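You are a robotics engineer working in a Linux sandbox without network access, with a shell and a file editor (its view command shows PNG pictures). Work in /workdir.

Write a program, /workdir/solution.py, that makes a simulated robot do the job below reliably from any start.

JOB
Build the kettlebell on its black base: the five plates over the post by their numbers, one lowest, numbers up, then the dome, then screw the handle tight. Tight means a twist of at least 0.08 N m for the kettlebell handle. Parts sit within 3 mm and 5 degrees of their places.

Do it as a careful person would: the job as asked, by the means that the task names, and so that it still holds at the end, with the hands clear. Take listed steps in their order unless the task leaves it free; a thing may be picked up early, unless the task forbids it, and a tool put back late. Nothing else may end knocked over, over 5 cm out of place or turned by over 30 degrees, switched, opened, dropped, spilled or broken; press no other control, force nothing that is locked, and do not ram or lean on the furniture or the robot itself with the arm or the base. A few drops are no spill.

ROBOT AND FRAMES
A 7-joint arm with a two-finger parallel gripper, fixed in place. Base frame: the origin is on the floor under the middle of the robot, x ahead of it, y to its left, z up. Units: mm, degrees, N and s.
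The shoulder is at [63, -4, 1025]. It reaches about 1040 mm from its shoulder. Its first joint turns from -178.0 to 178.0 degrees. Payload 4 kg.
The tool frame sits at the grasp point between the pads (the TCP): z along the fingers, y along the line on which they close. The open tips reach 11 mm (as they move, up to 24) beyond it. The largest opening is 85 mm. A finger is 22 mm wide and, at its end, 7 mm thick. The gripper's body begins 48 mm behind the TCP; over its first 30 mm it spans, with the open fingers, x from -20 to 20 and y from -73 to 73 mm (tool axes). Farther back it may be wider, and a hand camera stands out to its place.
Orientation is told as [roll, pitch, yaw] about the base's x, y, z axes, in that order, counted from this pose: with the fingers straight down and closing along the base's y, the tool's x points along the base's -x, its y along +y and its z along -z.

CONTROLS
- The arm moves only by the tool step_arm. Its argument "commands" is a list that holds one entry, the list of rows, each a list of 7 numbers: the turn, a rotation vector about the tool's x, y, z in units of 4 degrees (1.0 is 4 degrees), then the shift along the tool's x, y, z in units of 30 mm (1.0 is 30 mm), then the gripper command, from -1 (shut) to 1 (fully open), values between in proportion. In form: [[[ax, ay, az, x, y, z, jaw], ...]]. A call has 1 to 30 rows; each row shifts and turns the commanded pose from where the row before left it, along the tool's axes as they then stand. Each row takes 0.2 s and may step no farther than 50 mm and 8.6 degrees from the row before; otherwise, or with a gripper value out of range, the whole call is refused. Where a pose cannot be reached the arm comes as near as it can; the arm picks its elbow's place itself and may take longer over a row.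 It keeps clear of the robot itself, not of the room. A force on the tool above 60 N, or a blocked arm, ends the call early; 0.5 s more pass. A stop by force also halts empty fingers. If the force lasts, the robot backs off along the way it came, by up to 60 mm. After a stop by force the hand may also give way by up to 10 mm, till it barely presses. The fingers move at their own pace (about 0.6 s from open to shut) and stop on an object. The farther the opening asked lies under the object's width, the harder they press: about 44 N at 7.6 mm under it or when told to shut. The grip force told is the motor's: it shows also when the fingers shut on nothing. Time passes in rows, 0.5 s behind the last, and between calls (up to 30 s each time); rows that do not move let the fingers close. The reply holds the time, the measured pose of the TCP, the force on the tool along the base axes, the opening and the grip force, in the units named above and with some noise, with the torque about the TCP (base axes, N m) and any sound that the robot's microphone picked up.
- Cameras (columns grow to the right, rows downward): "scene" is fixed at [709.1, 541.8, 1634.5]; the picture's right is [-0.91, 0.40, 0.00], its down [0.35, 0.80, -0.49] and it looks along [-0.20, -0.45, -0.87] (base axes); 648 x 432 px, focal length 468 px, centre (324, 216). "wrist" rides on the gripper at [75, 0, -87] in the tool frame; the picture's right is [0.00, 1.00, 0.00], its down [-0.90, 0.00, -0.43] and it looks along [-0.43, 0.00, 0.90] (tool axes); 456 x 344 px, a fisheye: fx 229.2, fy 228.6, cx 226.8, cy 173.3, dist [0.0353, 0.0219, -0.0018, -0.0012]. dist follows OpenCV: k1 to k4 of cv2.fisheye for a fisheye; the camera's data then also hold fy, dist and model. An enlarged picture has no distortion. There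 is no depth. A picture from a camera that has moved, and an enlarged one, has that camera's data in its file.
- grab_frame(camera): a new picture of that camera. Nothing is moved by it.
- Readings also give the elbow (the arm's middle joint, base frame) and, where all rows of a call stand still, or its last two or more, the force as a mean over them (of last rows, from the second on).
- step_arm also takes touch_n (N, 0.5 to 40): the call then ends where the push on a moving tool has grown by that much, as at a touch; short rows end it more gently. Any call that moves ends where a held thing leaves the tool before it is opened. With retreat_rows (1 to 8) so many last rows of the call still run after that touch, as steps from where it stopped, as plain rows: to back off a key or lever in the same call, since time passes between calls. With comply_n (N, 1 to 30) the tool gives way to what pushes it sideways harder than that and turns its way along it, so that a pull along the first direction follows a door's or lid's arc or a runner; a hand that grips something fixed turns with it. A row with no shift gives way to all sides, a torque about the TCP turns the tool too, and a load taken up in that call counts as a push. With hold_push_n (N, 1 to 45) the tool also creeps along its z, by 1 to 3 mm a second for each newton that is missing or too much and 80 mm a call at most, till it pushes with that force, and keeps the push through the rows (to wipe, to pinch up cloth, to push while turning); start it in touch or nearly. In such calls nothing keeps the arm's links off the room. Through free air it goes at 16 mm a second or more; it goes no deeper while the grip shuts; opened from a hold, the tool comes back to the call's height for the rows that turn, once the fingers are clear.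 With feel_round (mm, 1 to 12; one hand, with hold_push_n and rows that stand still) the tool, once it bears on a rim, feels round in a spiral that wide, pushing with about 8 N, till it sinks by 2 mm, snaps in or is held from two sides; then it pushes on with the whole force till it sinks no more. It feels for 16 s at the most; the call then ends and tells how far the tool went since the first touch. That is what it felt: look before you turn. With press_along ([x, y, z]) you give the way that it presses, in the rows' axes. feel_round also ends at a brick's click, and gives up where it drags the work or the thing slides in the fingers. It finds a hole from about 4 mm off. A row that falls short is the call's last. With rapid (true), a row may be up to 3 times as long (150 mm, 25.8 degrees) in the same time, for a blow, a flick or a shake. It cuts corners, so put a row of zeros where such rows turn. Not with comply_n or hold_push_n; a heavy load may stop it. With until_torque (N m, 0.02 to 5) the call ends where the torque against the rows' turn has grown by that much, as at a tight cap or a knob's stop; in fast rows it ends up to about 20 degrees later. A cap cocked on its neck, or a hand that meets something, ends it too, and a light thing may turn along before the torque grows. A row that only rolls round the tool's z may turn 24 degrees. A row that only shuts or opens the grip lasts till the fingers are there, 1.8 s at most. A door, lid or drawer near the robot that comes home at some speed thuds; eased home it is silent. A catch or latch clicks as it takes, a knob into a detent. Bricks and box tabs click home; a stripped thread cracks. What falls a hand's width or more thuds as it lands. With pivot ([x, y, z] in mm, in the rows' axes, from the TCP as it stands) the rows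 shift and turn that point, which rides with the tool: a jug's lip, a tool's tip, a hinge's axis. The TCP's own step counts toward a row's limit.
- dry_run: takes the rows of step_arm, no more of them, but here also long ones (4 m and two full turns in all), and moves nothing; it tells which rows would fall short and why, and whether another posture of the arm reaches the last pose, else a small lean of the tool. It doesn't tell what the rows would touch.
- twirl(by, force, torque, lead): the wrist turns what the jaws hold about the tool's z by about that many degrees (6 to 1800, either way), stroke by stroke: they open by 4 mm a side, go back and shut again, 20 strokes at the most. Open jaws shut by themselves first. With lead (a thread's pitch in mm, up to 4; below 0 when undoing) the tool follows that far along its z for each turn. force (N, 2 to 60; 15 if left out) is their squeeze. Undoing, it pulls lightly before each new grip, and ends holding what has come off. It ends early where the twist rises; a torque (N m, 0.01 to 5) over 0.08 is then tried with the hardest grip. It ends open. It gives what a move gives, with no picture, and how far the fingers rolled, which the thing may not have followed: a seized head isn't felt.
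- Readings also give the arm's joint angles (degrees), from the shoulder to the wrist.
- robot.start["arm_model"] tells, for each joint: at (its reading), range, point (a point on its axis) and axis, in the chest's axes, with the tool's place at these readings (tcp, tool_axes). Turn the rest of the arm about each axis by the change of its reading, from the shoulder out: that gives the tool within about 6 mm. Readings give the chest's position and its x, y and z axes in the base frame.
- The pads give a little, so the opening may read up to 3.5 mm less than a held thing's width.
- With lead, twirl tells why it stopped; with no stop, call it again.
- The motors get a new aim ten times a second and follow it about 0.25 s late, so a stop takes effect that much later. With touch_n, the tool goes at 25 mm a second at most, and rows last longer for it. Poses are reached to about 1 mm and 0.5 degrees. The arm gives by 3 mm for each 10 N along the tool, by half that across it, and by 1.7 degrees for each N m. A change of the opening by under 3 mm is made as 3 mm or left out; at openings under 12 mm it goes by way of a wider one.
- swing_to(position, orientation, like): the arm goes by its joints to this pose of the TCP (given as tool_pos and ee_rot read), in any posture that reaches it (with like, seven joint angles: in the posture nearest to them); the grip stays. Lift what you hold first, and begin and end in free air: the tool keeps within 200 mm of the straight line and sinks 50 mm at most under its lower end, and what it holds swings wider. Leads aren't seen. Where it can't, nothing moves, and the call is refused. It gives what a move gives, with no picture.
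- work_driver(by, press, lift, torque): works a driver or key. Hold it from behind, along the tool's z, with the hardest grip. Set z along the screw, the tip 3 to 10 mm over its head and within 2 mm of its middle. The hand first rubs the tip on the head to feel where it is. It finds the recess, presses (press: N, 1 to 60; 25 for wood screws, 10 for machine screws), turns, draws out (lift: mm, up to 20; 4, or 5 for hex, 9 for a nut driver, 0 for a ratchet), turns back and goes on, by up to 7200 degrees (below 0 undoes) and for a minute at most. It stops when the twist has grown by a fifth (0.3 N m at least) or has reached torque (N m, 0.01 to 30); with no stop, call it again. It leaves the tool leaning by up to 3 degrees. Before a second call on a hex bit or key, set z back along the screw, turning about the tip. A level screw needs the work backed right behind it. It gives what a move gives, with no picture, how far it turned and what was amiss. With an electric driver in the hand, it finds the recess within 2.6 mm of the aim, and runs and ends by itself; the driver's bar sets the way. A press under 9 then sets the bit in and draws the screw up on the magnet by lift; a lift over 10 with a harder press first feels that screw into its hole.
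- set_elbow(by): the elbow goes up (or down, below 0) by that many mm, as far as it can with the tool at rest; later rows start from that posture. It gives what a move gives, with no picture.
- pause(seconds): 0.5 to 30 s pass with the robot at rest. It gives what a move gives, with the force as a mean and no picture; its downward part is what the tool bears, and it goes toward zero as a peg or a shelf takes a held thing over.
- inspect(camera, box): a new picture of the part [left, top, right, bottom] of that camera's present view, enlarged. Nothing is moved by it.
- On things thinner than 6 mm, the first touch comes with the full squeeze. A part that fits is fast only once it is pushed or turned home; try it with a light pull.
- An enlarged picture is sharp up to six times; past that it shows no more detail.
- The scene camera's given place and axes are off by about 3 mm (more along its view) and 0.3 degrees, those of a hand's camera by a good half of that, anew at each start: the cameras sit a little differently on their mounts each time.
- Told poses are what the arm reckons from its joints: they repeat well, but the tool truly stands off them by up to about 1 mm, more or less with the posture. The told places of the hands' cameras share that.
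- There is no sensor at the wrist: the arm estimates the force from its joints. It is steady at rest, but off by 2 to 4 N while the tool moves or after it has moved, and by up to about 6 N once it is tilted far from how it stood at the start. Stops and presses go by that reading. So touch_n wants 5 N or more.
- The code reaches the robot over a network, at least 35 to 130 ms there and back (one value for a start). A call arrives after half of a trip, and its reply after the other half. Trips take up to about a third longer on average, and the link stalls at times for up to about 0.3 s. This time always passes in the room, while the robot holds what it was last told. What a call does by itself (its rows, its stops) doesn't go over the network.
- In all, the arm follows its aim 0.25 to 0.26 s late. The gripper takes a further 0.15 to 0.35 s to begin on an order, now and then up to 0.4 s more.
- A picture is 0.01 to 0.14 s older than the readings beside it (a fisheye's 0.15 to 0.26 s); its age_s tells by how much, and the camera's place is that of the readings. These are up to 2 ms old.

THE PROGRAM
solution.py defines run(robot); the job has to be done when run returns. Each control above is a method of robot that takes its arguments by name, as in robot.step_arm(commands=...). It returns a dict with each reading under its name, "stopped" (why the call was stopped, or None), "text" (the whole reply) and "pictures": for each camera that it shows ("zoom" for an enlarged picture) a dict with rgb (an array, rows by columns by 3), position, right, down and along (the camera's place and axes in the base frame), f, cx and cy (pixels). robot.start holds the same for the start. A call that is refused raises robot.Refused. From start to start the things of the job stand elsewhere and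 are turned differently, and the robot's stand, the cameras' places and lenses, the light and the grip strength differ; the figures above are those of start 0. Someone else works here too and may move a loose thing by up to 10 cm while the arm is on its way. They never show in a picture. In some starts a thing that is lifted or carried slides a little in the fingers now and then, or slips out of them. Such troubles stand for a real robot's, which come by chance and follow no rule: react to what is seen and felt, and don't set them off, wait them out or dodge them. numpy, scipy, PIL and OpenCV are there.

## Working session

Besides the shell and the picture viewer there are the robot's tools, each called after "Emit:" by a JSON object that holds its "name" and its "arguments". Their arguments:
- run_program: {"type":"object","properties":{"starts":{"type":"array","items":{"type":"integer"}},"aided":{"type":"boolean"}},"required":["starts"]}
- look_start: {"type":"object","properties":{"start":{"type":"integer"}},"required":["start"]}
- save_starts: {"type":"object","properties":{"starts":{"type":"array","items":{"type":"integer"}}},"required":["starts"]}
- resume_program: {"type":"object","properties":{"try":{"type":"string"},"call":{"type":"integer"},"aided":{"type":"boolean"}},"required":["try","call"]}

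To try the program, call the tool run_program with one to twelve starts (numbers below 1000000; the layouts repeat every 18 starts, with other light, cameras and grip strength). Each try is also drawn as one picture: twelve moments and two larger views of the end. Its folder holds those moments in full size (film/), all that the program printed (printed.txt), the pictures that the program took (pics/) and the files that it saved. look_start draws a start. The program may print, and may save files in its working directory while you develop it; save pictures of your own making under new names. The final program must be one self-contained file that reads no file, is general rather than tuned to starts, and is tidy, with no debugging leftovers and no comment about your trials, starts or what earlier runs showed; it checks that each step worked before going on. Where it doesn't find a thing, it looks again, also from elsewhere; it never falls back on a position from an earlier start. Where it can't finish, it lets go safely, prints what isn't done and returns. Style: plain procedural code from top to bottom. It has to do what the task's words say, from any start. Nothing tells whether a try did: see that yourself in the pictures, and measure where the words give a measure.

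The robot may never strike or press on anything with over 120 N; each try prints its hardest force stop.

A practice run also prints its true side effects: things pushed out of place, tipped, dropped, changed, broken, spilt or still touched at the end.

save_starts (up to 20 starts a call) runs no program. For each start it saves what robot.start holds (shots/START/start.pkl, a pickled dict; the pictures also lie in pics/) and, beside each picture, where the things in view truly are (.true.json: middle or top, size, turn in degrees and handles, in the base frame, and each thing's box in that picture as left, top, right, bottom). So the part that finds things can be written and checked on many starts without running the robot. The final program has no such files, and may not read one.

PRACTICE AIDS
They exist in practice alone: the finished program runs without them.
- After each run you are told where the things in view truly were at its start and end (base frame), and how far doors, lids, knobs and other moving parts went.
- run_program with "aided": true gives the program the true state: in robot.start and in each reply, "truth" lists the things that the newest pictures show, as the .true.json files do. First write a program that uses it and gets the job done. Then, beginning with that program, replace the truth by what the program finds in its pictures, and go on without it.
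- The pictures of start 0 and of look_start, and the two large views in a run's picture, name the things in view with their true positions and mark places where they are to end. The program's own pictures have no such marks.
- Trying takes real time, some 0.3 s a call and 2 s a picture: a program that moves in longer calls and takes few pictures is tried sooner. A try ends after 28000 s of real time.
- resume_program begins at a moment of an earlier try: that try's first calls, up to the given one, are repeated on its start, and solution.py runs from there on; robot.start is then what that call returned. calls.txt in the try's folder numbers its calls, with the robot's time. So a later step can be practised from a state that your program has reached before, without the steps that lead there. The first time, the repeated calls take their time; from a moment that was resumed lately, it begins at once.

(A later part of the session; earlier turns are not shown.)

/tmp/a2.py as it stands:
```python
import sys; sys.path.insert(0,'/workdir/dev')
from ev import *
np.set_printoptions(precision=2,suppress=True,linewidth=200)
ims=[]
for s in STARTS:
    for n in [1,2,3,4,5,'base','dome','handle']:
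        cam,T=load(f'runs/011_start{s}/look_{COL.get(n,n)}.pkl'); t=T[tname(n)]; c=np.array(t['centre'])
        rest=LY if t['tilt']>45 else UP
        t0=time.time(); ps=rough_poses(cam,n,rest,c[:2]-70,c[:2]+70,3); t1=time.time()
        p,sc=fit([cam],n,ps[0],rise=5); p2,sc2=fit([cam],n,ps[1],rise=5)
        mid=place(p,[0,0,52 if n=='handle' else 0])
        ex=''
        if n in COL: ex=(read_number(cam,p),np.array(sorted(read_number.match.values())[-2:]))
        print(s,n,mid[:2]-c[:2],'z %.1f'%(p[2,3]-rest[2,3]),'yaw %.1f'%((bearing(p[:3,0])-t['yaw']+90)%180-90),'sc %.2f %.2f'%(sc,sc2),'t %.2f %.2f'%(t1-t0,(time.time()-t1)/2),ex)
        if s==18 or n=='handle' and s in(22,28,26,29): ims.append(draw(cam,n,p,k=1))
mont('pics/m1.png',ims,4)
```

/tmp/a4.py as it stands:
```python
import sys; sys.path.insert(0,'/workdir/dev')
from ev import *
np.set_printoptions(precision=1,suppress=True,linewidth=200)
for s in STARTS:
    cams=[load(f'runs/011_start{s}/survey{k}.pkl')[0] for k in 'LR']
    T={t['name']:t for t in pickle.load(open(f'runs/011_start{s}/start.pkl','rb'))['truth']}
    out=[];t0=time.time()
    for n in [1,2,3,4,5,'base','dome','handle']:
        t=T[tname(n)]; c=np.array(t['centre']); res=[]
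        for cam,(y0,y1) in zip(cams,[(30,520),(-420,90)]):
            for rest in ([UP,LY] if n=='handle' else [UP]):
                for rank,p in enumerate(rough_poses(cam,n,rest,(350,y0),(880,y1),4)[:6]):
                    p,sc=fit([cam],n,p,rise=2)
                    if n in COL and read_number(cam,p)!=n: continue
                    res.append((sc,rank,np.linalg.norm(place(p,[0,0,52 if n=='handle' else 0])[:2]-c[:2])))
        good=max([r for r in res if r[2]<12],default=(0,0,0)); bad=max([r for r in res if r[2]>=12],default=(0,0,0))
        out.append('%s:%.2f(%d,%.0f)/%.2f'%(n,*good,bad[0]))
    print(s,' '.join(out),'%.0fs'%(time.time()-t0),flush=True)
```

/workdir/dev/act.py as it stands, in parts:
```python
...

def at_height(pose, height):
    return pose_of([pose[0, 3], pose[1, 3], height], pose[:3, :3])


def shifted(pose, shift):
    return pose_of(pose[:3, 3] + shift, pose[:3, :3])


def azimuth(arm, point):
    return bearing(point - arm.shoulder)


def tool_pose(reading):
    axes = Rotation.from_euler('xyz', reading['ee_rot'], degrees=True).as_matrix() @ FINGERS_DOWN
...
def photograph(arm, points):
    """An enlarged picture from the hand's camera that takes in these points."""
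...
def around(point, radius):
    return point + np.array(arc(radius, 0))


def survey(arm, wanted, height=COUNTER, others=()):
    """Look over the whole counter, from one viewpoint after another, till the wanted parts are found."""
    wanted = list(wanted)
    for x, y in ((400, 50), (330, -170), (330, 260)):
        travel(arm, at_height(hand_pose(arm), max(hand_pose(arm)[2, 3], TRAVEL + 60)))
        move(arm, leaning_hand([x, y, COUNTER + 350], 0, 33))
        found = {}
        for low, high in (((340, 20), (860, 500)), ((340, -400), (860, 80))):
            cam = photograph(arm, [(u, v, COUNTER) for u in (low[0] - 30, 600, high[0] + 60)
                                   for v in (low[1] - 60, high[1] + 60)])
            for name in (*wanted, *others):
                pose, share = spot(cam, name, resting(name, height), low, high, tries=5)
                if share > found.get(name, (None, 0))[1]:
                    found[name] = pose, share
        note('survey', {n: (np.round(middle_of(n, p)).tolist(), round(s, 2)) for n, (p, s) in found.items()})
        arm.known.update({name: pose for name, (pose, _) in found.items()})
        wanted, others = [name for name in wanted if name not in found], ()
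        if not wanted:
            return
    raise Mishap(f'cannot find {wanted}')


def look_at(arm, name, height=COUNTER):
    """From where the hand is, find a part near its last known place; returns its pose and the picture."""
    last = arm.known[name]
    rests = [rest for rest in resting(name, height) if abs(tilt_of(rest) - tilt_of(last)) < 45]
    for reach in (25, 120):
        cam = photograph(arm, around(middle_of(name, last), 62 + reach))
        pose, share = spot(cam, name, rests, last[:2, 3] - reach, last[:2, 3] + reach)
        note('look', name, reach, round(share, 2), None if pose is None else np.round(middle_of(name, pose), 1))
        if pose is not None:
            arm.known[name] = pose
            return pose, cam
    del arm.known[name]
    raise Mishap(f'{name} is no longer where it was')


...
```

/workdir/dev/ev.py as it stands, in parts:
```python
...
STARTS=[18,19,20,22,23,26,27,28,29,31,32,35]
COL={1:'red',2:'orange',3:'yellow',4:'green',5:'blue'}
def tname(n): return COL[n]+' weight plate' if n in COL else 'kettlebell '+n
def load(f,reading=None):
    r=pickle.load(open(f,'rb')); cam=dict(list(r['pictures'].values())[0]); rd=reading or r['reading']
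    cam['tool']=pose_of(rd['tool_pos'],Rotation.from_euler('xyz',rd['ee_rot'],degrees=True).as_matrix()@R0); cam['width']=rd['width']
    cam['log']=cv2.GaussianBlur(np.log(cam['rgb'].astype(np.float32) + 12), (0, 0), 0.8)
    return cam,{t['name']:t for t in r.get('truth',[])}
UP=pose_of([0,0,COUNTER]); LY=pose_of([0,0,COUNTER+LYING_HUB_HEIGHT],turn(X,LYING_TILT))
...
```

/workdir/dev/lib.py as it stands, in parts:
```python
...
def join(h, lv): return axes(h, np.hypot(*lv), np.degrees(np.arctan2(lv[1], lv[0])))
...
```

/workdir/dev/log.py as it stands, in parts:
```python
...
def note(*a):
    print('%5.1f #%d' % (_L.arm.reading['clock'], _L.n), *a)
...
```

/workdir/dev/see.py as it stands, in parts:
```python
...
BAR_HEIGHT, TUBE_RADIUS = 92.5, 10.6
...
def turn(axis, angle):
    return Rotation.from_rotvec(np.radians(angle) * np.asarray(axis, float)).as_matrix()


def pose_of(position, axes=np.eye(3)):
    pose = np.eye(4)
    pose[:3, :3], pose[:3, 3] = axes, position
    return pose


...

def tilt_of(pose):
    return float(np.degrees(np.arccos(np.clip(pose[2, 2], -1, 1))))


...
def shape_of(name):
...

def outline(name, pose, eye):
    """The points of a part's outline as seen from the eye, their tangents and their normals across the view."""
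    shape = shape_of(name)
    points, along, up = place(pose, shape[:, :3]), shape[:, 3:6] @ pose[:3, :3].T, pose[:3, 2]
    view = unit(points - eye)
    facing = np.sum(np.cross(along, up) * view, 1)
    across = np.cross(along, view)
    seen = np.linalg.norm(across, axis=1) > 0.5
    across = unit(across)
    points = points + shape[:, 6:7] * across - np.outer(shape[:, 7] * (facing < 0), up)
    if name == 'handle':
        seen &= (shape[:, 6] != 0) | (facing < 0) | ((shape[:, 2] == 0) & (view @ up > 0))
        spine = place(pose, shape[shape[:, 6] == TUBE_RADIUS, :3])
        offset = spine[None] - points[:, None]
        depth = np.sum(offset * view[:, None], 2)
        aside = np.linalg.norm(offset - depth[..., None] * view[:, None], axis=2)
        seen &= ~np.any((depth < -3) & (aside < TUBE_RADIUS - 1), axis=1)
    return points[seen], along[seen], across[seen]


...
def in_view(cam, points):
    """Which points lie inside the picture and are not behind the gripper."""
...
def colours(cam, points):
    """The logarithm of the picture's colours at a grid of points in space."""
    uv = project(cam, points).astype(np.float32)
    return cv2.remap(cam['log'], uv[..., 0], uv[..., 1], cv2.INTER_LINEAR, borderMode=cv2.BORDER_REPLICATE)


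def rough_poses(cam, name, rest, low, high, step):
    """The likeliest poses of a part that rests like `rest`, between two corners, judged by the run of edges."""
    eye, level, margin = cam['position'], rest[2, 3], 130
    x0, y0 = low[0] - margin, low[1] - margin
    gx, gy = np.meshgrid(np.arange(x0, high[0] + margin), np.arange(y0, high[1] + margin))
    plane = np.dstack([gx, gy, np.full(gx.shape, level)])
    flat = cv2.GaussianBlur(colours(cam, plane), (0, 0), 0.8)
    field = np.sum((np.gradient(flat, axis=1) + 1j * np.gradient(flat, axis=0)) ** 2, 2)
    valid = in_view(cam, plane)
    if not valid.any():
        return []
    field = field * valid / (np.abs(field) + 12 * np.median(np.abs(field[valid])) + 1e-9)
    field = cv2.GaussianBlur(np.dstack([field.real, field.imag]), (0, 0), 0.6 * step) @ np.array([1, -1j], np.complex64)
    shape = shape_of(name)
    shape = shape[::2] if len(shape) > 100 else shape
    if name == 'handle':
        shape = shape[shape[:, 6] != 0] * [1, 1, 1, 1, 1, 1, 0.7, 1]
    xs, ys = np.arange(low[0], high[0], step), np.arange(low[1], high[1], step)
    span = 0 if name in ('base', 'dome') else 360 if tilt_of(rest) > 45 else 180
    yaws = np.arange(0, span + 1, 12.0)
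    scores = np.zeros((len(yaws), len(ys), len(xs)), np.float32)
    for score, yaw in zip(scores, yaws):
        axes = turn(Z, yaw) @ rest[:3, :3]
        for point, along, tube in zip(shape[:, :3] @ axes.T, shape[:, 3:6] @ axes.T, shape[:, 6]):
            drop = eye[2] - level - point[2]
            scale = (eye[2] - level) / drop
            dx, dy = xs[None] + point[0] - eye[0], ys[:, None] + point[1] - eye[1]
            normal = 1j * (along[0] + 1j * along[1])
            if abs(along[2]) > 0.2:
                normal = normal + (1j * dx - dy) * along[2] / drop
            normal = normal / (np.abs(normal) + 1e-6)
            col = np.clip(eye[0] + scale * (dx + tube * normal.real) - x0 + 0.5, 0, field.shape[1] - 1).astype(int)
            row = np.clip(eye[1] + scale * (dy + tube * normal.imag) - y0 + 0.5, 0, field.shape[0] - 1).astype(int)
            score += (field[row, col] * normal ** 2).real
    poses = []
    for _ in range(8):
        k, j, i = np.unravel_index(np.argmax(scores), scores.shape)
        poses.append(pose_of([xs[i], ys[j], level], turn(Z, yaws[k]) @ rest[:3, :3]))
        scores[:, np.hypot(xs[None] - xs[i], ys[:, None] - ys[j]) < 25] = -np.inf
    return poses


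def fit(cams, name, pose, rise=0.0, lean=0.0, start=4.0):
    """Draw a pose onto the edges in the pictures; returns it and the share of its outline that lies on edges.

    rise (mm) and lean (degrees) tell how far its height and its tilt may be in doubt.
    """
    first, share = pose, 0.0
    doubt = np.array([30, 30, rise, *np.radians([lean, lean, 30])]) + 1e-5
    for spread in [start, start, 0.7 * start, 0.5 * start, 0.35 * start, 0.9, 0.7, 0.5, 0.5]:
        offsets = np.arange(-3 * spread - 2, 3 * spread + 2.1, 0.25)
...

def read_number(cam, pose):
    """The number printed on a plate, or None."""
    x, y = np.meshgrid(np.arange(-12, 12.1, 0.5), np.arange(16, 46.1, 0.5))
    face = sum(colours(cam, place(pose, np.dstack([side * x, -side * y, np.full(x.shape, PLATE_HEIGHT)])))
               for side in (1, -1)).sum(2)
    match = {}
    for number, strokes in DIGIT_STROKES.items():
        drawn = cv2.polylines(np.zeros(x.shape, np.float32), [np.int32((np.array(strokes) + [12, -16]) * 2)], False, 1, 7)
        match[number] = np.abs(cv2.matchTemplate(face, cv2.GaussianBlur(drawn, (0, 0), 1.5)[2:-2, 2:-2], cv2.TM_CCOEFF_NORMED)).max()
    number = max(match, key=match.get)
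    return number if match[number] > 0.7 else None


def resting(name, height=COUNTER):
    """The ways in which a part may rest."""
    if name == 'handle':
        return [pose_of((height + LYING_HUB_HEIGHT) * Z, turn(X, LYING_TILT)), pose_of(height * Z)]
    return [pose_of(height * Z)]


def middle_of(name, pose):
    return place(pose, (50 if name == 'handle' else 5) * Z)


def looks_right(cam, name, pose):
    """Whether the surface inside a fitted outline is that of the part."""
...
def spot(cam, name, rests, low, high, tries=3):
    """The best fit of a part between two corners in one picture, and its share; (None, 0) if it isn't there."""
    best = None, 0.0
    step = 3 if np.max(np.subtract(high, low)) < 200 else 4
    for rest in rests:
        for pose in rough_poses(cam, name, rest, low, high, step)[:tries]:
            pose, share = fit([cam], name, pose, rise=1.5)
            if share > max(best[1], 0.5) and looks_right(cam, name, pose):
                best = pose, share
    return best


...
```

```bash
cd /workdir && python3 - <<'E'
s=open('dev/see.py').read()
i=s.index("def fit(");j=s.index("def read_number")
s=s[:i]+'''def edge_strengths(cam, points, along, across, span):
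    """Offsets across an outline, and how surely a sharp edge runs along it at each offset (0 to 1)."""
    pixel = np.median(np.linalg.norm(points - cam['position'], axis=1)) / cam['f']
    offsets = np.arange(-span - 5 * pixel, span + 5 * pixel, 0.5 * pixel)
    line = points[:, None] + offsets[:, None] * across[:, None]
    strips = np.array([colours(cam, line + t * along[:, None]) for t in np.linspace(-2.2, 2.2, 7)])
    slope = np.gradient(strips.mean(0), 0.5 * pixel, axis=1)
    strength = np.linalg.norm(slope - median_filter(slope, (1, 25, 1), mode='nearest'), axis=2)
    slant = np.linalg.norm(strips[4:].mean(0) - strips[:3].mean(0), axis=2) / 2.9
    peak = (strength > np.roll(strength, 1, 1)) & (strength >= np.roll(strength, -1, 1))
    floor = 5 * np.percentile(strength, 40) + 1e-6
    return offsets, peak * strength ** 2 / (strength ** 2 + (1.5 * slant) ** 2 + floor ** 2), max(1.0, 1.2 * pixel)


def fit(cams, name, pose, rise=0.0, lean=0.0, start=4.0):
    """Draw a pose onto the edges in the pictures; returns it and the share of its outline that lies on edges.

    rise (mm) and lean (degrees) tell how far its height and its tilt may be in doubt.
    """
    first, share = pose, 0.0
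    doubt = np.array([30, 30, rise, *np.radians([lean, lean, 30])]) + 1e-5
    for spread in [start, start, 0.7 * start, 0.5 * start, 0.35 * start, 0.9, 0.7, 0.5, 0.5]:
        rows, gaps, weights, hits = [], [], [], []
        for cam in cams:
            points, along, across = outline(name, pose, cam['position'])
            seen = in_view(cam, points)
            if seen.mean() < 0.3:
                return pose, 0.0
            offsets, strength, slack = edge_strengths(cam, points[seen], along[seen], across[seen], 2.5 * spread + 2)
            pull = strength ** 2 * np.exp(-0.5 * (offsets / spread) ** 2)
            total = pull.sum(1)
            gaps.append(pull @ offsets / (total + 1e-9))
            weights.append(total / (total + 0.1))
            hits.append(np.max(strength * (np.abs(offsets) < slack), axis=1))
            rows.append(np.c_[across, np.cross(points - pose[:3, 3], across)][seen])
        rows, gaps, weights = np.vstack(rows), np.concatenate(gaps), np.concatenate(weights)
        share = float(np.mean(np.concatenate(hits)))
        moved = np.r_[pose[:3, 3] - first[:3, 3], Rotation.from_matrix(pose[:3, :3] @ first[:3, :3].T).as_rotvec()]
        prior = spread ** 2 / doubt ** 2
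        change = np.linalg.solve((rows.T * weights) @ rows + np.diag(prior), rows.T @ (weights * gaps) - prior * moved)
        pose = pose_of(pose[:3, 3] + change[:3], Rotation.from_rotvec(change[3:]).as_matrix() @ pose[:3, :3])
    return pose, share


'''+s[j:]
s=s.replace("pose, share = fit([cam], name, pose, rise=1.5)\n            if share","pose, share = fit([cam], name, pose, rise=0.3)\n            if share")
open('dev/see.py','w').write(s)
s=open('/tmp/a2.py').read().replace("(read_number(cam,p),np.array(sorted(read_number.match.values())[-2:]))","read_number(cam,p)").replace("print(s,n,","print(s,n,looks_right(cam,n,p),")
open('/tmp/a2.py','w').write(s)
s=open('/tmp/a4.py').read().replace("if n in COL and read_number(cam,p)!=n: continue","if not looks_right(cam,n,p): continue").replace("rise=2","rise=0.3")
open('/tmp/a4.py','w').write(s)
E
(python3 /tmp/a2.py > /tmp/o.txt; grep handle /tmp/o.txt; grep "^26\|False" /tmp/o.txt) & python3 /tmp/a4.py > /tmp/o4.txt; wait; cat /tmp/o4.txt
```

```text
18 handle True [2.31 1.54] z -1.6 yaw -0.1 sc 0.91 0.64 t 0.10 0.14 
19 handle True [ 2.25 -0.14] z -1.8 yaw -0.2 sc 0.87 0.39 t 0.10 0.16 
20 handle True [ 1.25 -2.94] z -4.6 yaw -0.5 sc 0.91 0.63 t 0.10 0.14 
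22 handle True [1.05 2.67] z -4.2 yaw -0.3 sc 0.87 0.48 t 0.10 0.15 
23 handle True [-1.49  0.38] z 0.1 yaw -0.6 sc 0.90 0.40 t 0.10 0.15 
26 handle True [-2.11  4.04] z -1.7 yaw -0.0 sc 0.80 0.44 t 0.10 0.15 
27 handle True [-4.02  0.35] z -0.1 yaw 0.0 sc 0.90 0.73 t 0.10 0.15 
28 handle True [-26.97  -0.47] z -0.2 yaw 0.3 sc 0.50 0.32 t 0.10 0.09 
29 handle True [1.   2.56] z -1.8 yaw 0.2 sc 0.90 0.36 t 0.10 0.15 
31 handle True [-1.82  0.85] z -0.9 yaw -0.3 sc 0.91 0.74 t 0.09 0.14 
32 handle True [ 1.26 -1.41] z -2.3 yaw 0.2 sc 0.91 0.39 t 0.10 0.14 
35 handle True [-0.94 -1.5 ] z -2.2 yaw 0.1 sc 0.88 0.83 t 0.10 0.13 
26 1 True [-0.92  0.03] z -0.2 yaw -1.0 sc 0.91 0.23 t 0.07 0.16 1
26 2 True [0.01 0.19] z 0.8 yaw -0.4 sc 0.83 0.26 t 0.07 0.16 2
26 3 True [-1.09  1.53] z -0.2 yaw -0.3 sc 0.87 0.25 t 0.07 0.16 3
26 4 True [ 0.13 -0.7 ] z -0.5 yaw -1.1 sc 0.87 0.23 t 0.07 0.16 4
26 5 True [0.16 0.45] z 0.6 yaw 0.1 sc 0.85 0.33 t 0.07 0.15 5
26 base True [0.54 0.28] z -0.4 yaw 85.7 sc 0.99 0.27 t 0.03 0.08 
26 dome True [-0.3  -0.19] z -0.5 yaw -28.6 sc 0.97 0.30 t 0.03 0.10 
26 handle True [-2.11  4.04] z -1.7 yaw -0.0 sc 0.80 0.44 t 0.10 0.15 
18 1:0.86(0,4)/0.00 2:0.86(0,3)/0.00 3:0.83(0,4)/0.00 4:0.87(1,2)/0.00 5:0.81(0,2)/0.00 base:0.93(1,2)/0.39 dome:0.88(0,3)/0.35 handle:0.45(4,3)/0.49 12s
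19 1:0.80(0,4)/0.00 2:0.79(1,3)/0.00 3:0.73(0,4)/0.00 4:0.83(0,2)/0.00 5:0.76(0,3)/0.00 base:0.87(1,3)/0.46 dome:0.85(0,4)/0.37 handle:0.57(0,3)/0.50 11s
20 1:0.84(0,2)/0.00 2:0.73(0,3)/0.00 3:0.81(0,3)/0.00 4:0.83(1,2)/0.00 5:0.66(0,3)/0.00 base:0.88(1,0)/0.29 dome:0.89(0,2)/0.24 handle:0.56(0,2)/0.48 11s
22 1:0.81(4,3)/0.00 2:0.72(0,1)/0.00 3:0.74(0,3)/0.00 4:0.77(1,2)/0.00 5:0.68(0,1)/0.00 base:0.85(1,3)/0.35 dome:0.88(0,3)/0.31 handle:0.50(0,5)/0.55 11s
23 1:0.85(1,1)/0.00 2:0.76(0,1)/0.00 3:0.81(0,2)/0.00 4:0.84(2,1)/0.00 5:0.75(0,1)/0.00 base:0.89(1,2)/0.37 dome:0.88(0,2)/0.33 handle:0.42(0,6)/0.50 11s
26 1:0.83(0,2)/0.00 2:0.67(0,1)/0.00 3:0.76(0,2)/0.00 4:0.82(1,1)/0.00 5:0.67(0,0)/0.00 base:0.86(0,1)/0.38 dome:0.90(0,1)/0.27 handle:0.47(0,4)/0.45 11s
27 1:0.84(1,4)/0.00 2:0.84(0,5)/0.00 3:0.80(0,4)/0.00 4:0.85(1,5)/0.00 5:0.77(0,5)/0.00 base:0.90(0,5)/0.44 dome:0.87(0,4)/0.34 handle:0.61(0,3)/0.52 11s
28 1:0.87(0,4)/0.00 2:0.75(0,4)/0.00 3:0.82(0,3)/0.00 4:0.79(2,4)/0.00 5:0.78(0,4)/0.00 base:0.94(1,3)/0.39 dome:0.92(0,4)/0.00 handle:0.37(1,11)/0.42 11s
29 1:0.85(0,3)/0.00 2:0.74(0,2)/0.00 3:0.81(0,4)/0.00 4:0.82(1,2)/0.00 5:0.70(0,2)/0.00 base:0.89(1,2)/0.39 dome:0.91(0,4)/0.35 handle:0.56(0,5)/0.45 11s
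31 1:0.83(0,2)/0.00 2:0.79(0,2)/0.00 3:0.71(0,1)/0.00 4:0.82(1,2)/0.00 5:0.74(0,2)/0.00 base:0.85(0,2)/0.41 dome:0.91(0,1)/0.28 handle:0.62(0,3)/0.62 11s
32 1:0.84(0,1)/0.00 2:0.76(0,1)/0.00 3:0.79(0,1)/0.00 4:0.84(1,1)/0.00 5:0.74(0,1)/0.00 base:0.91(1,2)/0.39 dome:0.89(0,1)/0.29 handle:0.60(0,6)/0.46 11s
35 1:0.85(1,0)/0.00 2:0.70(0,1)/0.00 3:0.79(0,2)/0.00 4:0.79(3,1)/0.00 5:0.71(0,1)/0.00 base:0.86(1,1)/0.40 dome:0.88(0,2)/0.00 handle:0.50(0,5)/0.46 11s
```

```bash
cd /workdir && python3 - <<'E'
s=open('dev/see.py').read()
i=s.index("    shape = shape_of(name)\n    shape = shape[::2]");j=s.index("def edge_strengths")
s=s[:i]+'''    xs, ys = np.arange(low[0], high[0], step), np.arange(low[1], high[1], step)
    centre = np.array([xs.mean(), ys.mean(), level])
    span = 1 if name in ('base', 'dome') else 360 if tilt_of(rest) > 45 else 180
    turns = [turn(Z, yaw) @ rest[:3, :3] for yaw in range(0, span, 10)]
    scores = np.zeros((len(turns), len(ys), len(xs)), np.float32)
    for score, axes in zip(scores, turns):
        points, tangents, _ = outline(name, pose_of(centre, axes), eye)
        if name == 'handle':
            inner, more, _ = outline(name, pose_of(centre, axes), eye, girth=0.3)
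            points, tangents = np.r_[points, inner], np.r_[tangents, more]
        picked = np.linspace(0, len(points) - 1, 80).astype(int)
        for point, along in zip(points[picked] - centre, tangents[picked]):
            drop = eye[2] - level - point[2]
            scale = (eye[2] - level) / drop
            dx, dy = xs[None] + point[0] - eye[0], ys[:, None] + point[1] - eye[1]
            normal = 1j * (along[0] + 1j * along[1])
            if abs(along[2]) > 0.2:
                normal = normal + (1j * dx - dy) * along[2] / drop
            col = np.clip(eye[0] + scale * dx - x0 + 0.5, 0, field.shape[1] - 1).astype(int)
            row = np.clip(eye[1] + scale * dy - y0 + 0.5, 0, field.shape[0] - 1).astype(int)
            score += (field[row, col] * (normal / (np.abs(normal) + 1e-6)) ** 2).real
    found = []
    for _ in range(6):
        k, j, i = np.unravel_index(np.argmax(scores), scores.shape)
        found.append((scores[k, j, i] / 80, pose_of([xs[i], ys[j], level], turns[k])))
        scores[:, np.hypot(xs[None] - xs[i], ys[:, None] - ys[j]) < 12] = -np.inf
    return found


'''+s[j:]
s=s.replace("def outline(name, pose, eye):","def outline(name, pose, eye, girth=1.0):").replace("points = points + shape[:, 6:7] * across","points = points + girth * shape[:, 6:7] * across")
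s=s.replace("seen &= ~np.any((depth < -3) & (aside < TUBE_RADIUS - 1), axis=1)","seen &= ~np.any((depth < -TUBE_RADIUS) & (aside < TUBE_RADIUS - 1), axis=1)")
s=s.replace("for pose in rough_poses(cam, name, rest, low, high, step)[:tries]:","for _, pose in rough_poses(cam, name, rest, low, high, step)[:tries]:")
open('dev/see.py','w').write(s)
E
cat > /tmp/a5.py <<'E'
import sys; sys.path.insert(0,'/workdir/dev')
from ev import *
for s in STARTS:
    cam=load(f'runs/011_start{s}/surveyR.pkl')[0]
    T={t['name']:t for t in pickle.load(open(f'runs/011_start{s}/start.pkl','rb'))['truth']}
    c=np.array(T[tname('handle')]['centre']);t0=time.time();o=[]
    for rest in (LY,UP):
        o.append(' '.join('%.2f%s%s'%(sc,'*' if np.linalg.norm((middle_of('handle',p)-c)[:2])<12 else '','' if looks_right(cam,'handle',p) else 'x') for sc,p in rough_poses(cam,'handle',rest,(350,-420),(880,90),4)))
    cam=load(f'runs/011_start{s}/look_handle.pkl')[0]
    for rest in (LY,UP):
        p,sh=spot(cam,'handle',[rest],c[:2]-40,c[:2]+40); o.append('%.2f %s'%(sh,p is not None and np.round((middle_of('handle',p)-c)[:2])))
    print(s,' | '.join(o),'%.1f'%(time.time()-t0))
E
python3 /tmp/a5.py
```

```text
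18 0.43* 0.41x 0.39x 0.36* 0.35 0.34x | 0.42x 0.41x 0.40x 0.39x 0.39x 0.36x | 0.91 [ 2. -0.] | 0.00 False 2.1
19 0.51* 0.46* 0.37x 0.36* 0.34*x 0.32 | 0.35x 0.34x 0.33x 0.33x 0.33x 0.33x | 0.00 False | 0.59 [ 32. -12.] 2.1
20 0.41* 0.34* 0.33x 0.32x 0.32x 0.32x | 0.46x 0.43x 0.41x 0.41x 0.39x 0.39x | 0.00 False | 0.00 False 2.1
22 0.36x 0.33* 0.32x 0.30x 0.30 0.30x | 0.38x 0.37x 0.36x 0.36x 0.34x 0.34x | 0.00 False | 0.56 [21. 20.] 2.1
23 0.40* 0.33* 0.32x 0.32x 0.31x 0.30x | 0.32x 0.32x 0.31 0.31x 0.30x 0.29x | 0.00 False | 0.00 False 2.1
26 0.30* 0.28x 0.27x 0.27x 0.27x 0.27x | 0.33x 0.29x 0.28x 0.27x 0.26 0.25x | 0.00 False | 0.00 False 2.1
27 0.40* 0.35* 0.33* 0.31x 0.31x 0.31x | 0.36 0.34x 0.33x 0.32x 0.30x 0.30x | 0.90 [-3.  2.] | 0.00 False 2.2
28 0.39x 0.38x 0.37x 0.35x 0.34x 0.34x | 0.50* 0.47x 0.47*x 0.46x 0.44x 0.44 | 0.00 False | 0.67 [ 2. -0.] 2.1
29 0.41* 0.37* 0.36* 0.35x 0.35x 0.33* | 0.39x 0.38x 0.38x 0.37x 0.37x 0.36 | 0.00 False | 0.61 [-15.  14.] 2.1
31 0.36* 0.31x 0.30x 0.30x 0.30x 0.30x | 0.39x 0.38x 0.37x 0.37 0.37x 0.36x | 0.91 [-3.  2.] | 0.00 False 2.2
32 0.47* 0.42* 0.38* 0.36 0.34* 0.34 | 0.40x 0.38x 0.37x 0.34x 0.34x 0.33x | 0.61 [ 3. -2.] | 0.58 [ 23. -18.] 2.2
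35 0.44* 0.41* 0.35* 0.34* 0.32* 0.32* | 0.42x 0.40x 0.39x 0.39x 0.37x 0.36x | 0.86 [-3. -2.] | 0.00 False 2.3
```

```bash
cd /workdir && python3 - <<'E'
s=open('dev/see.py').read()
s=s.replace("""    eye, level, margin = cam['position'], rest[2, 3], 130
""","""    eye, level, margin = cam['position'], middle_of(name, rest)[2], 90
""")
s=s.replace("""    field = field * valid / (np.abs(field) + 12 * np.median(np.abs(field[valid])) + 1e-9)
""","""    field = field / (np.abs(field) + 12 * np.median(np.abs(field[valid])) + 1e-9)
    if name == 'handle':
        contrast = flat - np.median(flat[valid], axis=0)
        other = (np.ptp(contrast, axis=2) > 0.45) | (contrast.mean(2) < -1.0)
        valid &= cv2.dilate(other.astype(np.uint8), np.ones((9, 9))) == 0
    field = field * valid
""")
s=s.replace("""    turns = [turn(Z, yaw) @ rest[:3, :3] for yaw in range(0, span, 10)]
    scores = np.zeros((len(turns), len(ys), len(xs)), np.float32)
    for score, axes in zip(scores, turns):
        points, tangents, _ = outline(name, pose_of(centre, axes), eye)
        if name == 'handle':
            inner, more, _ = outline(name, pose_of(centre, axes), eye, girth=0.3)
""","""    poses = [pose_of(centre, turn(Z, yaw)) @ shifted(rest, -middle_of(name, rest)) for yaw in range(0, span, 10)]
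    scores = np.zeros((len(poses), len(ys), len(xs)), np.float32)
    for score, pose in zip(scores, poses):
        points, tangents, _ = outline(name, pose, eye)
        if name == 'handle':
            inner, more, _ = outline(name, pose, eye, girth=0.3)
""")
s=s.replace("pose_of([xs[i], ys[j], level], turns[k])))","shifted(poses[k], [xs[i], ys[j], level] - centre)))")
s=s.replace("""def tilt_of(pose):""","""def shifted(pose, shift):
    return pose_of(pose[:3, 3] + shift, pose[:3, :3])


def at_height(pose, height):
    return pose_of([pose[0, 3], pose[1, 3], height], pose[:3, :3])


def tilt_of(pose):""")
open('dev/see.py','w').write(s)
s=open('dev/act.py').read()
i=s.index("def at_height");j=s.index("def azimuth")
s=s[:i]+s[j:]
s=s.replace("""            for name in (*wanted, *others):
                pose, share = spot(cam, name, resting(name, height), low, high, tries=5)
                if share > found.get(name, (None, 0))[1]:
                    found[name] = pose, share
""","""            for name in (*wanted, *others):
                if name == 'handle':
                    leads += [lead for rest in resting(name) for lead in rough_poses(cam, name, rest, low, high, 4)
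                              if looks_right(cam, name, lead[1])]
                    continue
                pose, share = spot(cam, name, resting(name, height), low, high, tries=5)
                if share > found.get(name, (None, 0.55))[1]:
                    found[name] = pose, share
        for _, lead in sorted(leads, key=lambda lead: -lead[0])[:4]:
            middle = middle_of('handle', lead)
            cam = photograph(arm, around(middle, 110))
            pose, share = spot(cam, 'handle', resting('handle'), middle[:2] - 45, middle[:2] + 45)
            note('lead', np.round(middle), round(share, 2))
            if share > 0.62:
                found['handle'] = pose, share
                break
""").replace("        found = {}\n","        found, leads = {}, []\n")
s=s.replace("""    last = arm.known[name]
    rests = [rest for rest in resting(name, height) if abs(tilt_of(rest) - tilt_of(last)) < 45]
    for reach in (25, 120):
        cam = photograph(arm, around(middle_of(name, last), 62 + reach))
        pose, share = spot(cam, name, rests, last[:2, 3] - reach, last[:2, 3] + reach)
""","""    last = middle_of(name, arm.known[name])
    for reach in (25, 120):
        cam = photograph(arm, around(last, 65 + reach))
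        pose, share = spot(cam, name, resting(name, height), last[:2] - reach, last[:2] + reach)
""").replace("        if pose is not None:\n            arm.known[name] = pose","        if share > 0.62:\n            arm.known[name] = pose")
open('dev/act.py','w').write(s)
E
python3 /tmp/a5.py; cat dev/see.py dev/act.py dev/log.py > solution.py; python3 -c "import solution"
```

```text
18 0.40* 0.35x 0.31* 0.31 0.29x 0.28 | 0.26 0.23 0.23 0.22 0.22x 0.22 | 0.91 [ 2. -0.] | 0.00 False 2.4
19 0.43* 0.34 0.31* 0.31x 0.28 0.27 | 0.29 0.24x 0.24 0.23 0.23 0.23 | 0.86 [ 3. -2.] | 0.59 [ 32. -12.] 2.3
20 0.38* 0.29 0.29 0.28* 0.26 0.25 | 0.29 0.24 0.24 0.23x 0.22 0.21 | 0.91 [-1. -3.] | 0.00 False 2.3
22 0.35 0.29* 0.27x 0.25 0.23 0.21 | 0.19 0.18 0.17* 0.17 0.17x 0.16 | 0.86 [2. 5.] | 0.56 [21. 20.] 2.4
23 0.33* 0.29 0.27* 0.25 0.23 0.21x | 0.26 0.24 0.23 0.20 0.20 0.20 | 0.90 [-3.  0.] | 0.00 False 2.4
26 0.29* 0.24 0.20* 0.19 0.19 0.18 | 0.20 0.18 0.17 0.16 0.15 0.15 | 0.80 [-2.  6.] | 0.00 False 2.4
27 0.35* 0.32x 0.28 0.28* 0.27 0.26 | 0.21 0.21 0.20 0.20 0.19 0.19 | 0.90 [-3.  2.] | 0.00 False 2.0
28 0.21x 0.20 0.20 0.19x 0.19 0.18 | 0.41x 0.39* 0.38x 0.38*x 0.36 0.36x | 0.00 False | 0.67 [ 2. -0.] 1.9
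29 0.41* 0.33* 0.28 0.28 0.27* 0.26 | 0.29 0.29 0.26 0.26 0.25 0.24* | 0.90 [1. 5.] | 0.61 [-15.  14.] 1.9
31 0.32* 0.23* 0.23 0.22 0.19x 0.19* | 0.33 0.25x 0.23 0.22 0.22 0.20 | 0.90 [-3.  2.] | 0.00 False 1.9
32 0.49* 0.37x 0.34* 0.33 0.32x 0.31x | 0.26 0.25 0.21 0.21 0.20 0.20 | 0.90 [ 2. -3.] | 0.00 False 1.9
35 0.41* 0.36* 0.27 0.27 0.26 0.26* | 0.29 0.28 0.26 0.24 0.23 0.22 | 0.87 [-3. -2.] | 0.00 False 1.9
```

Emit:
{"name": "run_program", "arguments": {"starts": [36,46], "aided": true}}

```text
start 36: the program crashed; ended at 53 s after 25 calls; force stops 0; side effects: none; picture: runs/012_start36/film.png
truly, at the start (base frame, mm): kettlebell base middle [674.0, 41.0, 816.0], turned 17.0 degrees; red weight plate middle [540.0, -15.0, 765.0], turned -79.0 degrees; orange weight plate middle [535.0, 317.0, 765.0], turned -15.0 degrees; yellow weight plate middle [550.0, -184.0, 765.0], turned -102.0 degrees; green weight plate middle [681.0, 318.0, 765.0], turned 94.0 degrees; blue weight plate middle [625.0, 182.0, 765.0], turned 1.0 degrees; kettlebell dome middle [687.0, -85.0, 773.0], turned -179.0 degrees; kettlebell handle middle [759.0, -201.0, 776.0], turned 159.0 degrees
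truly, at the end (base frame, mm): kettlebell base middle [674.0, 41.0, 816.0], turned 17.0 degrees; red weight plate middle [596.0, 5.0, 777.0], turned -94.0 degrees; orange weight plate middle [535.0, 317.0, 765.0], turned -15.0 degrees; yellow weight plate middle [550.0, -184.0, 765.0], turned -102.0 degrees; green weight plate middle [681.0, 318.0, 765.0], turned 94.0 degrees; blue weight plate middle [625.0, 182.0, 765.0], turned 1.0 degrees; kettlebell dome middle [687.0, -85.0, 773.0], turned -179.0 degrees; kettlebell handle middle [759.0, -201.0, 776.0], turned 159.0 degrees; tea towel middle [921.0, 113.0, 763.0], its own corners [[807.0, -54.0, 761.0], [811.0, -53.0, 763.0], [810.0, -46.0, 764.0], [810.0, -41.0, 766.0]], 26% lying open; kitchen timer middle [943.0, 132.0, 1177.0], turned -90.0 degrees; sponge middle [840.0, -310.0, 776.0]; tea tin middle [952.0, -28.0, 1216.0], turned -80.0 degrees; dial middle [943.0, 132.0, 1208.0], turned to 0.0 degrees (shut 0.0, open 355.0)
truly, parts that move: top left drawer unit drawer slides from 0 (shut) to 455 (open) mm: 0 at the start, 0 to 0 on the way, 0 at the end; second left drawer unit drawer slides from 0 (shut) to 455 (open) mm: 0 at the start, 0 to 0 on the way, 0 at the end; dial turns from 0 (shut) to 355 (open) degrees: 0 at the start, 0 to 0 on the way, 0 at the end; third left drawer unit drawer slides from 0 (shut) to 455 (open) mm: 0 at the start, 0 to 0 on the way, 0 at the end
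 10.1 #3 lead [ 756. -204.  776.] 0.81
 10.1 #3 survey {2: ([536.0, 315.0, 764.0], 0.8), 4: ([682.0, 315.0, 765.0], 0.82), 5: ([625.0, 179.0, 765.0], 0.7), 'base': ([673.0, 39.0, 765.0], 0.88), 1: ([540.0, -16.0, 765.0], 0.84), 3: ([550.0, -185.0, 764.0], 0.81), 'dome': ([687.0, -87.0, 765.0], 0.89), 'handle': ([757.0, -206.0, 776.0], 0.81)}
 22.8 #4 look 1 25 0.96 [538.8 -16.3 764.5]
 29.6 #5 look 1 25 0.94 [541.7 -15.6 764.5]
 33.9 #6 look 1 25 0.95 [540.6 -17.3 764.7]
 33.9 #6 calibrate [ 5.401e+02 -1.560e+01  3.000e-01 -1.500e+00 -1.300e+00] [-0.  -0.1  0.1  0.1 -0.   0.1 -0.1  0.1 -0.1]
 36.2 #7 look base 25 1.0 [674.2  39.8 765.1]
 36.2 #7 tip 0.92
 36.2 #7 stack base [674.2  39.8 760.2] 760.0 [673.9  39.8 873. ]
 38.3 #8 look 1 25 0.88 [539.9 -15.2 765.1]
 40.5 #9 close 1 0.95 [540.2 -15.8 765.5]
 44.7 #9 touch 1 -1.3
 47.6 #9 grip 1 33.8 [-0.7  0.5  1.4]
Traceback (most recent call last):
  File "solution.py", line 883, in run
    stack_part(arm, name)
    ~~~~~~~~~~^^^^^^^^^^^
  File "solution.py", line 752, in stack_part
    if not aim_at_post(arm):
           ~~~~~~~~~~~^^^^^
  File "solution.py", line 725, in aim_at_post
    travel(arm, hand_for(arm, post + 22 * Z, heading), 30)
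    ~~~~~~^^^^^^^^^^^^^^^^^^^^^^^^^^^^^^^^^^^^^^^^^^^^^^^^
  File "solution.py", line 454, in travel
    move(arm, within_reach(arm, goal), step)
    ~~~~^^^^^^^^^^^^^^^^^^^^^^^^^^^^^^^^^^^^
  File "solution.py", line 434, in move
    stopped = send(arm, rows if options else rows + [np.zeros(6)], **options)
  File "solution.py", line 413, in send
    raise Mishap('the part slipped out of the fingers')
<run_path>.Mishap: the part slipped out of the fingers

start 46: the program crashed; ended at 309 s after 190 calls; force stops 0; side effects: kb handle is still touched; picture: runs/012_start46/film.png
truly, at the start (base frame, mm): kettlebell base middle [681.0, 183.0, 816.0], turned -153.0 degrees; red weight plate middle [511.0, 75.0, 765.0], turned -96.0 degrees; orange weight plate middle [528.0, 395.0, 765.0], turned 36.0 degrees; yellow weight plate middle [505.0, -154.0, 765.0], turned 139.0 degrees; green weight plate middle [694.0, 343.0, 765.0], turned -83.0 degrees; blue weight plate middle [484.0, 224.0, 765.0], turned -91.0 degrees; kettlebell dome middle [650.0, 27.0, 773.0], turned 157.0 degrees; kettlebell handle middle [742.0, -112.0, 813.0], turned 0.0 degrees
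truly, at the end (base frame, mm): kettlebell base middle [681.0, 183.0, 816.0], turned -153.0 degrees; red weight plate middle [681.0, 183.0, 787.0], turned -74.0 degrees; orange weight plate middle [680.0, 183.0, 797.0], turned -74.0 degrees; yellow weight plate middle [681.0, 183.0, 807.0], turned 106.0 degrees; green weight plate middle [680.0, 183.0, 817.0], turned -74.0 degrees; blue weight plate middle [681.0, 183.0, 827.0], turned -74.0 degrees; kettlebell dome middle [680.0, 183.0, 845.0], turned 170.0 degrees; kettlebell handle middle [680.0, 182.0, 935.0], turned 16.0 degrees; tea towel middle [871.0, 213.0, 763.0], its own corners [[757.0, 46.0, 761.0], [761.0, 47.0, 763.0], [760.0, 54.0, 764.0], [760.0, 59.0, 766.0]], 26% lying open; kitchen timer middle [892.0, 232.0, 1177.0], turned -90.0 degrees; dial middle [892.0, 232.0, 1208.0], turned to 0.0 degrees (shut 0.0, open 355.0); tea tin middle [902.0, 72.0, 1216.0], turned -80.0 degrees; lid middle [902.0, 72.0, 1267.0], turned -80.0 degrees; glass storage jar middle [933.0, 362.0, 1242.0], turned 3.0 degrees
truly, parts that move: top left drawer unit drawer slides from 0 (shut) to 455 (open) mm: 0 at the start, 0 to 0 on the way, 0 at the end; second left drawer unit drawer slides from 0 (shut) to 455 (open) mm: 0 at the start, 0 to 0 on the way, 0 at the end; dial turns from 0 (shut) to 355 (open) degrees: 0 at the start, 0 to 0 on the way, 0 at the end; third left drawer unit drawer slides from 0 (shut) to 455 (open) mm: 0 at the start, 0 to 0 on the way, 0 at the end; left counter cupboard door turns from 0 (shut) to 108 (open) degrees: 0 at the start, 0 to 0 on the way, 0 at the end; spray bottle trigger turns from 0 (shut) to 20 (open) degrees: -0 at the start, -0 to -0 on the way, -0 at the end
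.4 #23 touch 4 -0.3
172.9 #23 grip 4 34.0 [0.1 0.1 1.8]
180.5 #24 held 4 0.97 [-0.5  1.2  0.2] [ 0.  -0.9  0.4]
180.5 #24 tip 0.93
180.5 #24 aim [680.5 181.6 873. ] [ 0.4 -1.5  7.5] 1.2
181.8 #25 held 4 0.97 [ 0.5 -0.4 -0.1] [ 0.2 -0.1  0.1]
181.8 #25 tip 0.93
181.8 #25 aim [680.2 182.1 873. ] [ 0.3 -0.4  8.4] 0.5
189.7 #25 down 4 -1.1 [0.4, 1.3, -2.6]
193.8 #26 look 4 25 0.91 [680.6 182.3 816.6]
193.8 #26 tip 0.93
193.8 #26 stack 4 [680.5 182.3 810.9] 812.0 [680.7 182.3 873. ]
196.4 #27 look 5 25 0.85 [484.3 222.9 765.1]
198.7 #28 close 5 0.92 [484.2 222.8 764.1]
205.7 #28 touch 5 -0.1
208.1 #28 grip 5 34.0 [ 0.7 -0.4  2.7]
215.0 #29 held 5 0.97 [-0.1  1.1  0.3] [ 0.1 -0.8  0.6]
215.0 #29 tip 0.94
215.0 #29 aim [680.7 181.8 873. ] [-0.  -0.5  7.4] 0.9
223.1 #29 down 5 -1.1 [1.0, 1.1, -0.3]
226.9 #30 look 5 25 0.75 [680.5 181.2 827.3]
226.9 #30 tip 0.92
226.9 #30 stack 5 [680.7 181.3 823.6] 822.0 [680.7 181.8 873. ]
229.4 #31 look dome 25 0.96 [649.9  25.8 764.9]
231.5 #32 close dome 0.95 [649.7  25.5 764.8]
237.9 #32 touch dome -1.1
240.8 #32 grip dome 41.6 [-0.2 -1.2  2.7]
248.6 #33 held dome 0.98 [-0.1  1.2  0.3] [-0.7 -0.7  2.4]
248.6 #33 tip 0.92
248.6 #33 aim [680.9 182.  873. ] [ 0.5 -1.3  7.3] 1.1
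254.8 #33 down dome -0.3 [0.6, 0.5, -4.2]
258.6 #34 look dome 25 0.7 [680.5 181.7 836.8]
258.6 #34 tip 0.93
258.6 #34 stack dome [680.5 181.7 831.8] 832.0 [680.7 181.9 873. ]
261.0 #35 look handle 25 0.67 [ 741.9 -112.2  810.1]
263.8 #36 close handle 0.67 [ 742.3 -113.2  808.3]
269.6 #36 grip handle 20.8 [-0.2  0.5  0.2]
281.2 #36 set down handle -0.1
288.1 #37 look dome 25 0.73 [680.8 181.8 837.1]
288.1 #37 tip 0.93
288.1 #37 stack dome [680.7 181.8 832.4] 832.0 [680.7 182.1 873. ]
291.1 #38 look handle 25 0.79 [ 505.5 -151.3  809.7]
293.9 #39 close handle 0.71 [ 504.9 -151.8  808.3]
299.8 #39 grip handle 20.4 [ 0.5  0.1 -0.1]
308.6 #40 held handle 0.43 [5.5 0.3 0.5] [-0.   3.   1.2]
Traceback (most recent call last):
  File "solution.py", line 884, in run
    start_thread(arm)
    ~~~~~~~~~~~~^^^^^
  File "solution.py", line 853, in start_thread
    see_held(arm)
    ~~~~~~~~^^^^^
  File "solution.py", line 713, in see_held
    raise Mishap(f'cannot see how {name} sits in the hand')
<run_path>.Mishap: cannot see how handle sits in the hand
```

```bash
cd /workdir && tail -9 runs/012_start36/moves.txt | cut -c1-420; ls runs/012_start36/film; sed -n 1,45p runs/012_start46/printed.txt | cut -c1-150
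```

```text
38.3 step_arm 6 {} [533.5, -17.2, 922.6] [0.0, 28.1, -169.0] F [-1.0, -0.6, 2.3] T [-0.11, 0.04, -0.01] w 44.3 0.0 [-37.8, 21.4, -38.0, 119.8, 19.8, 16.5, -1.8] None []
40.5 step_arm 5 {} [532.5, -17.0, 817.7] [0.2, 27.9, -168.7] F [-0.8, -1.4, 1.7] T [-0.04, -0.12, 0.03] w 44.3 0.0 [-16.8, 32.2, -11.9, 127.0, 25.5, -5.7, -6.6] None []
41.7 step_arm 2 {} [532.8, -17.5, 806.1] [0.2, 27.8, -168.7] F [-2.2, 1.1, 2.0] T [-0.35, -0.28, -0.06] w 44.3 0.0 [-15.2, 33.9, -9.8, 127.3, 25.1, -8.0, -6.1] None []
44.7 step_arm 11 {'touch_n': 6} [533.5, -17.6, 784.7] [-0.2, 27.9, -168.9] F [-2.1, -0.9, 0.8] T [-0.1, -0.38, 0.12] w 44.3 0.1 [-13.7, 37.3, -7.4, 127.7, 24.4, -12.0, -5.1] stopped in row 11: the force on the tool changed by as much as was asked; the commanded pose now lies on the row's line, as far along as the tool got []
45.7 step_arm 2 {} [532.4, -16.7, 786.8] [-0.3, 27.9, -169.4] F [-1.7, 0.3, 2.6] T [-0.37, -0.25, -0.04] w 44.3 0.0 [-13.2, 36.8, -7.1, 128.0, 23.8, -12.0, -5.3] None []
47.6 step_arm 2 {} [532.2, -16.7, 787.4] [0.2, 28.4, -169.2] F [-1.4, 0.6, 3.5] T [-0.58, -0.3, -0.11] w 33.8 34.4 [-12.1, 36.7, -5.9, 128.6, 23.2, -13.2, -4.9] None []
49.2 step_arm 5 {} [532.9, -16.8, 812.4] [0.1, 28.0, -169.3] F [-0.9, -1.4, -5.4] T [-0.04, -0.21, 0.04] w 33.8 35.1 [-15.5, 32.9, -10.5, 127.3, 24.5, -7.1, -6.3] None []
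50.9 step_arm 6 {} [532.5, -16.9, 921.9] [0.1, 28.0, -169.3] F [-1.8, -0.8, -2.0] T [-0.29, -0.13, -0.13] w 33.8 34.6 [-36.9, 21.2, -37.3, 120.0, 20.0, 16.4, -2.6] None []
52.5 step_arm 7 {} [641.8, 30.4, 922.2] [0.3, 28.1, -174.9] F [-1.5, -0.3, 0.5] T [-0.3, -0.18, -0.09] w 0.0 28.1 [-12.0, 29.6, -20.6, 101.6, 24.5, 23.8, -18.8] stopped in row 5: the held thing left the tool; the commanded pose is now the measured one ['heard: thud']
00_0s.png
01_8s.png
02_8s.png
03_14s.png
04_23s.png
05_30s.png
06_30s.png
07_36s.png
08_42s.png
09_48s.png
10_48s.png
11_53s.png
 10.5 #3 lead [ 736. -112.  810.] 0.63
 10.5 #3 survey {1: ([512.0, 76.0, 765.0], 0.81), 2: ([529.0, 397.0, 765.0], 0.69), 4: ([696.0, 345.0, 765.0], 0.67), 5: ([485.0, 225.0, 765.0], 0.66)
 23.1 #4 look 1 25 0.95 [513.   74.5 765.2]
 29.9 #5 look 1 25 0.91 [510.1  74.5 765.3]
 34.4 #6 look 1 25 0.91 [511.8  75.3 765.2]
 34.4 #6 calibrate [ 5.116e+02  7.410e+01 -5.000e-01  1.400e+00  3.000e-01] [-0.  -0.2  0.1  0.1 -0.1 -0.1 -0.1  0.2  0. ]
 37.4 #7 look base 25 0.99 [680.9 182.1 764.9]
 37.4 #7 tip 0.92
 37.4 #7 stack base [680.9 182.1 759.8] 760.0 [680.9 181.6 873. ]
 40.0 #8 look 1 25 0.89 [511.2  74.3 765.1]
 42.6 #9 close 1 0.91 [511.5  73.7 764.1]
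 46.6 #9 touch 1 -0.1
 49.6 #9 grip 1 34.0 [-0.5 -0.4  2.4]
 58.0 #10 held 1 0.95 [ 0.1  1.  -0.2] [ 0.1 -1.   0.6]
 58.0 #10 tip 0.93
 58.0 #10 aim [680.7 181.9 873. ] [ 0.4 -1.4  8.1] 1.1
 69.9 #10 down 1 -0.8 [0.4, 0.9, -1.5]
 74.2 #11 look 1 25 0.88 [681.2 182.3 786.7]
 74.2 #11 tip 0.88
 74.2 #11 stack 1 [681.1 182.3 781.2] 782.0 [680.8 181.8 873. ]
 79.8 #12 look 2 25 0.86 [528.1 394.2 765. ]
 81.9 #13 close 2 0.9 [528.7 394.2 764.4]
 89.1 #13 touch 2 -0.4
 91.7 #13 grip 2 34.0 [ 0.  -0.3  1.9]
103.2 #14 held 2 0.95 [0.8 1.1 1. ] [ 0.5 -0.3  0.2]
103.2 #14 tip 0.83
103.2 #14 aim [680.8 181.8 873. ] [ 1.4 -1.   7.8] 0.6
104.5 #15 held 2 0.96 [ 0.  -0.2 -0. ] [-0.2 -0.5  0.1]
104.5 #15 tip 0.81
104.5 #15 aim [680.8 182.3 873. ] [-0.6 -0.2  7.8] 0.8
117.7 #15 down 2 -1.1 [0.6, 1.2, -1.8]
121.8 #16 look 2 25 0.88 [680.6 182.3 796.8]
121.8 #16 tip 0.91
121.8 #16 stack 2 [680.6 182.3 791.5] 792.0 [681.1 182.  873. ]
125.4 #17 look 3 25 0.87 [ 504.6 -154.3  764.8]
127.5 #18 close 3 0.9 [ 504.4 -154.9  763.8]
134.4 #18 touch 3 0.1
137.4 #18 grip 3 34.0 [-0.9  0.   2.5]
145.5 #19 held 3 0.95 [0.5 1.6 0.6] [ 0.6 -0.5  0.3]
145.5 #19 tip 0.93
145.5 #19 aim [680.8 181.8 873. ] [ 1.1 -1.4  7.5] 1.0
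146.9 #20 held 3 0.96 [ 0.1 -0.4 -0.4] [-0.2 -0.1 -0.2]
146.9 #20 tip 0.93
146.9 #20 aim [680.6 182.  873. ] [-0.1 -0.3  8.4] 0.1
156.3 #20 down 3 -1.0 [-0.2, 0.2, -1.3]
```

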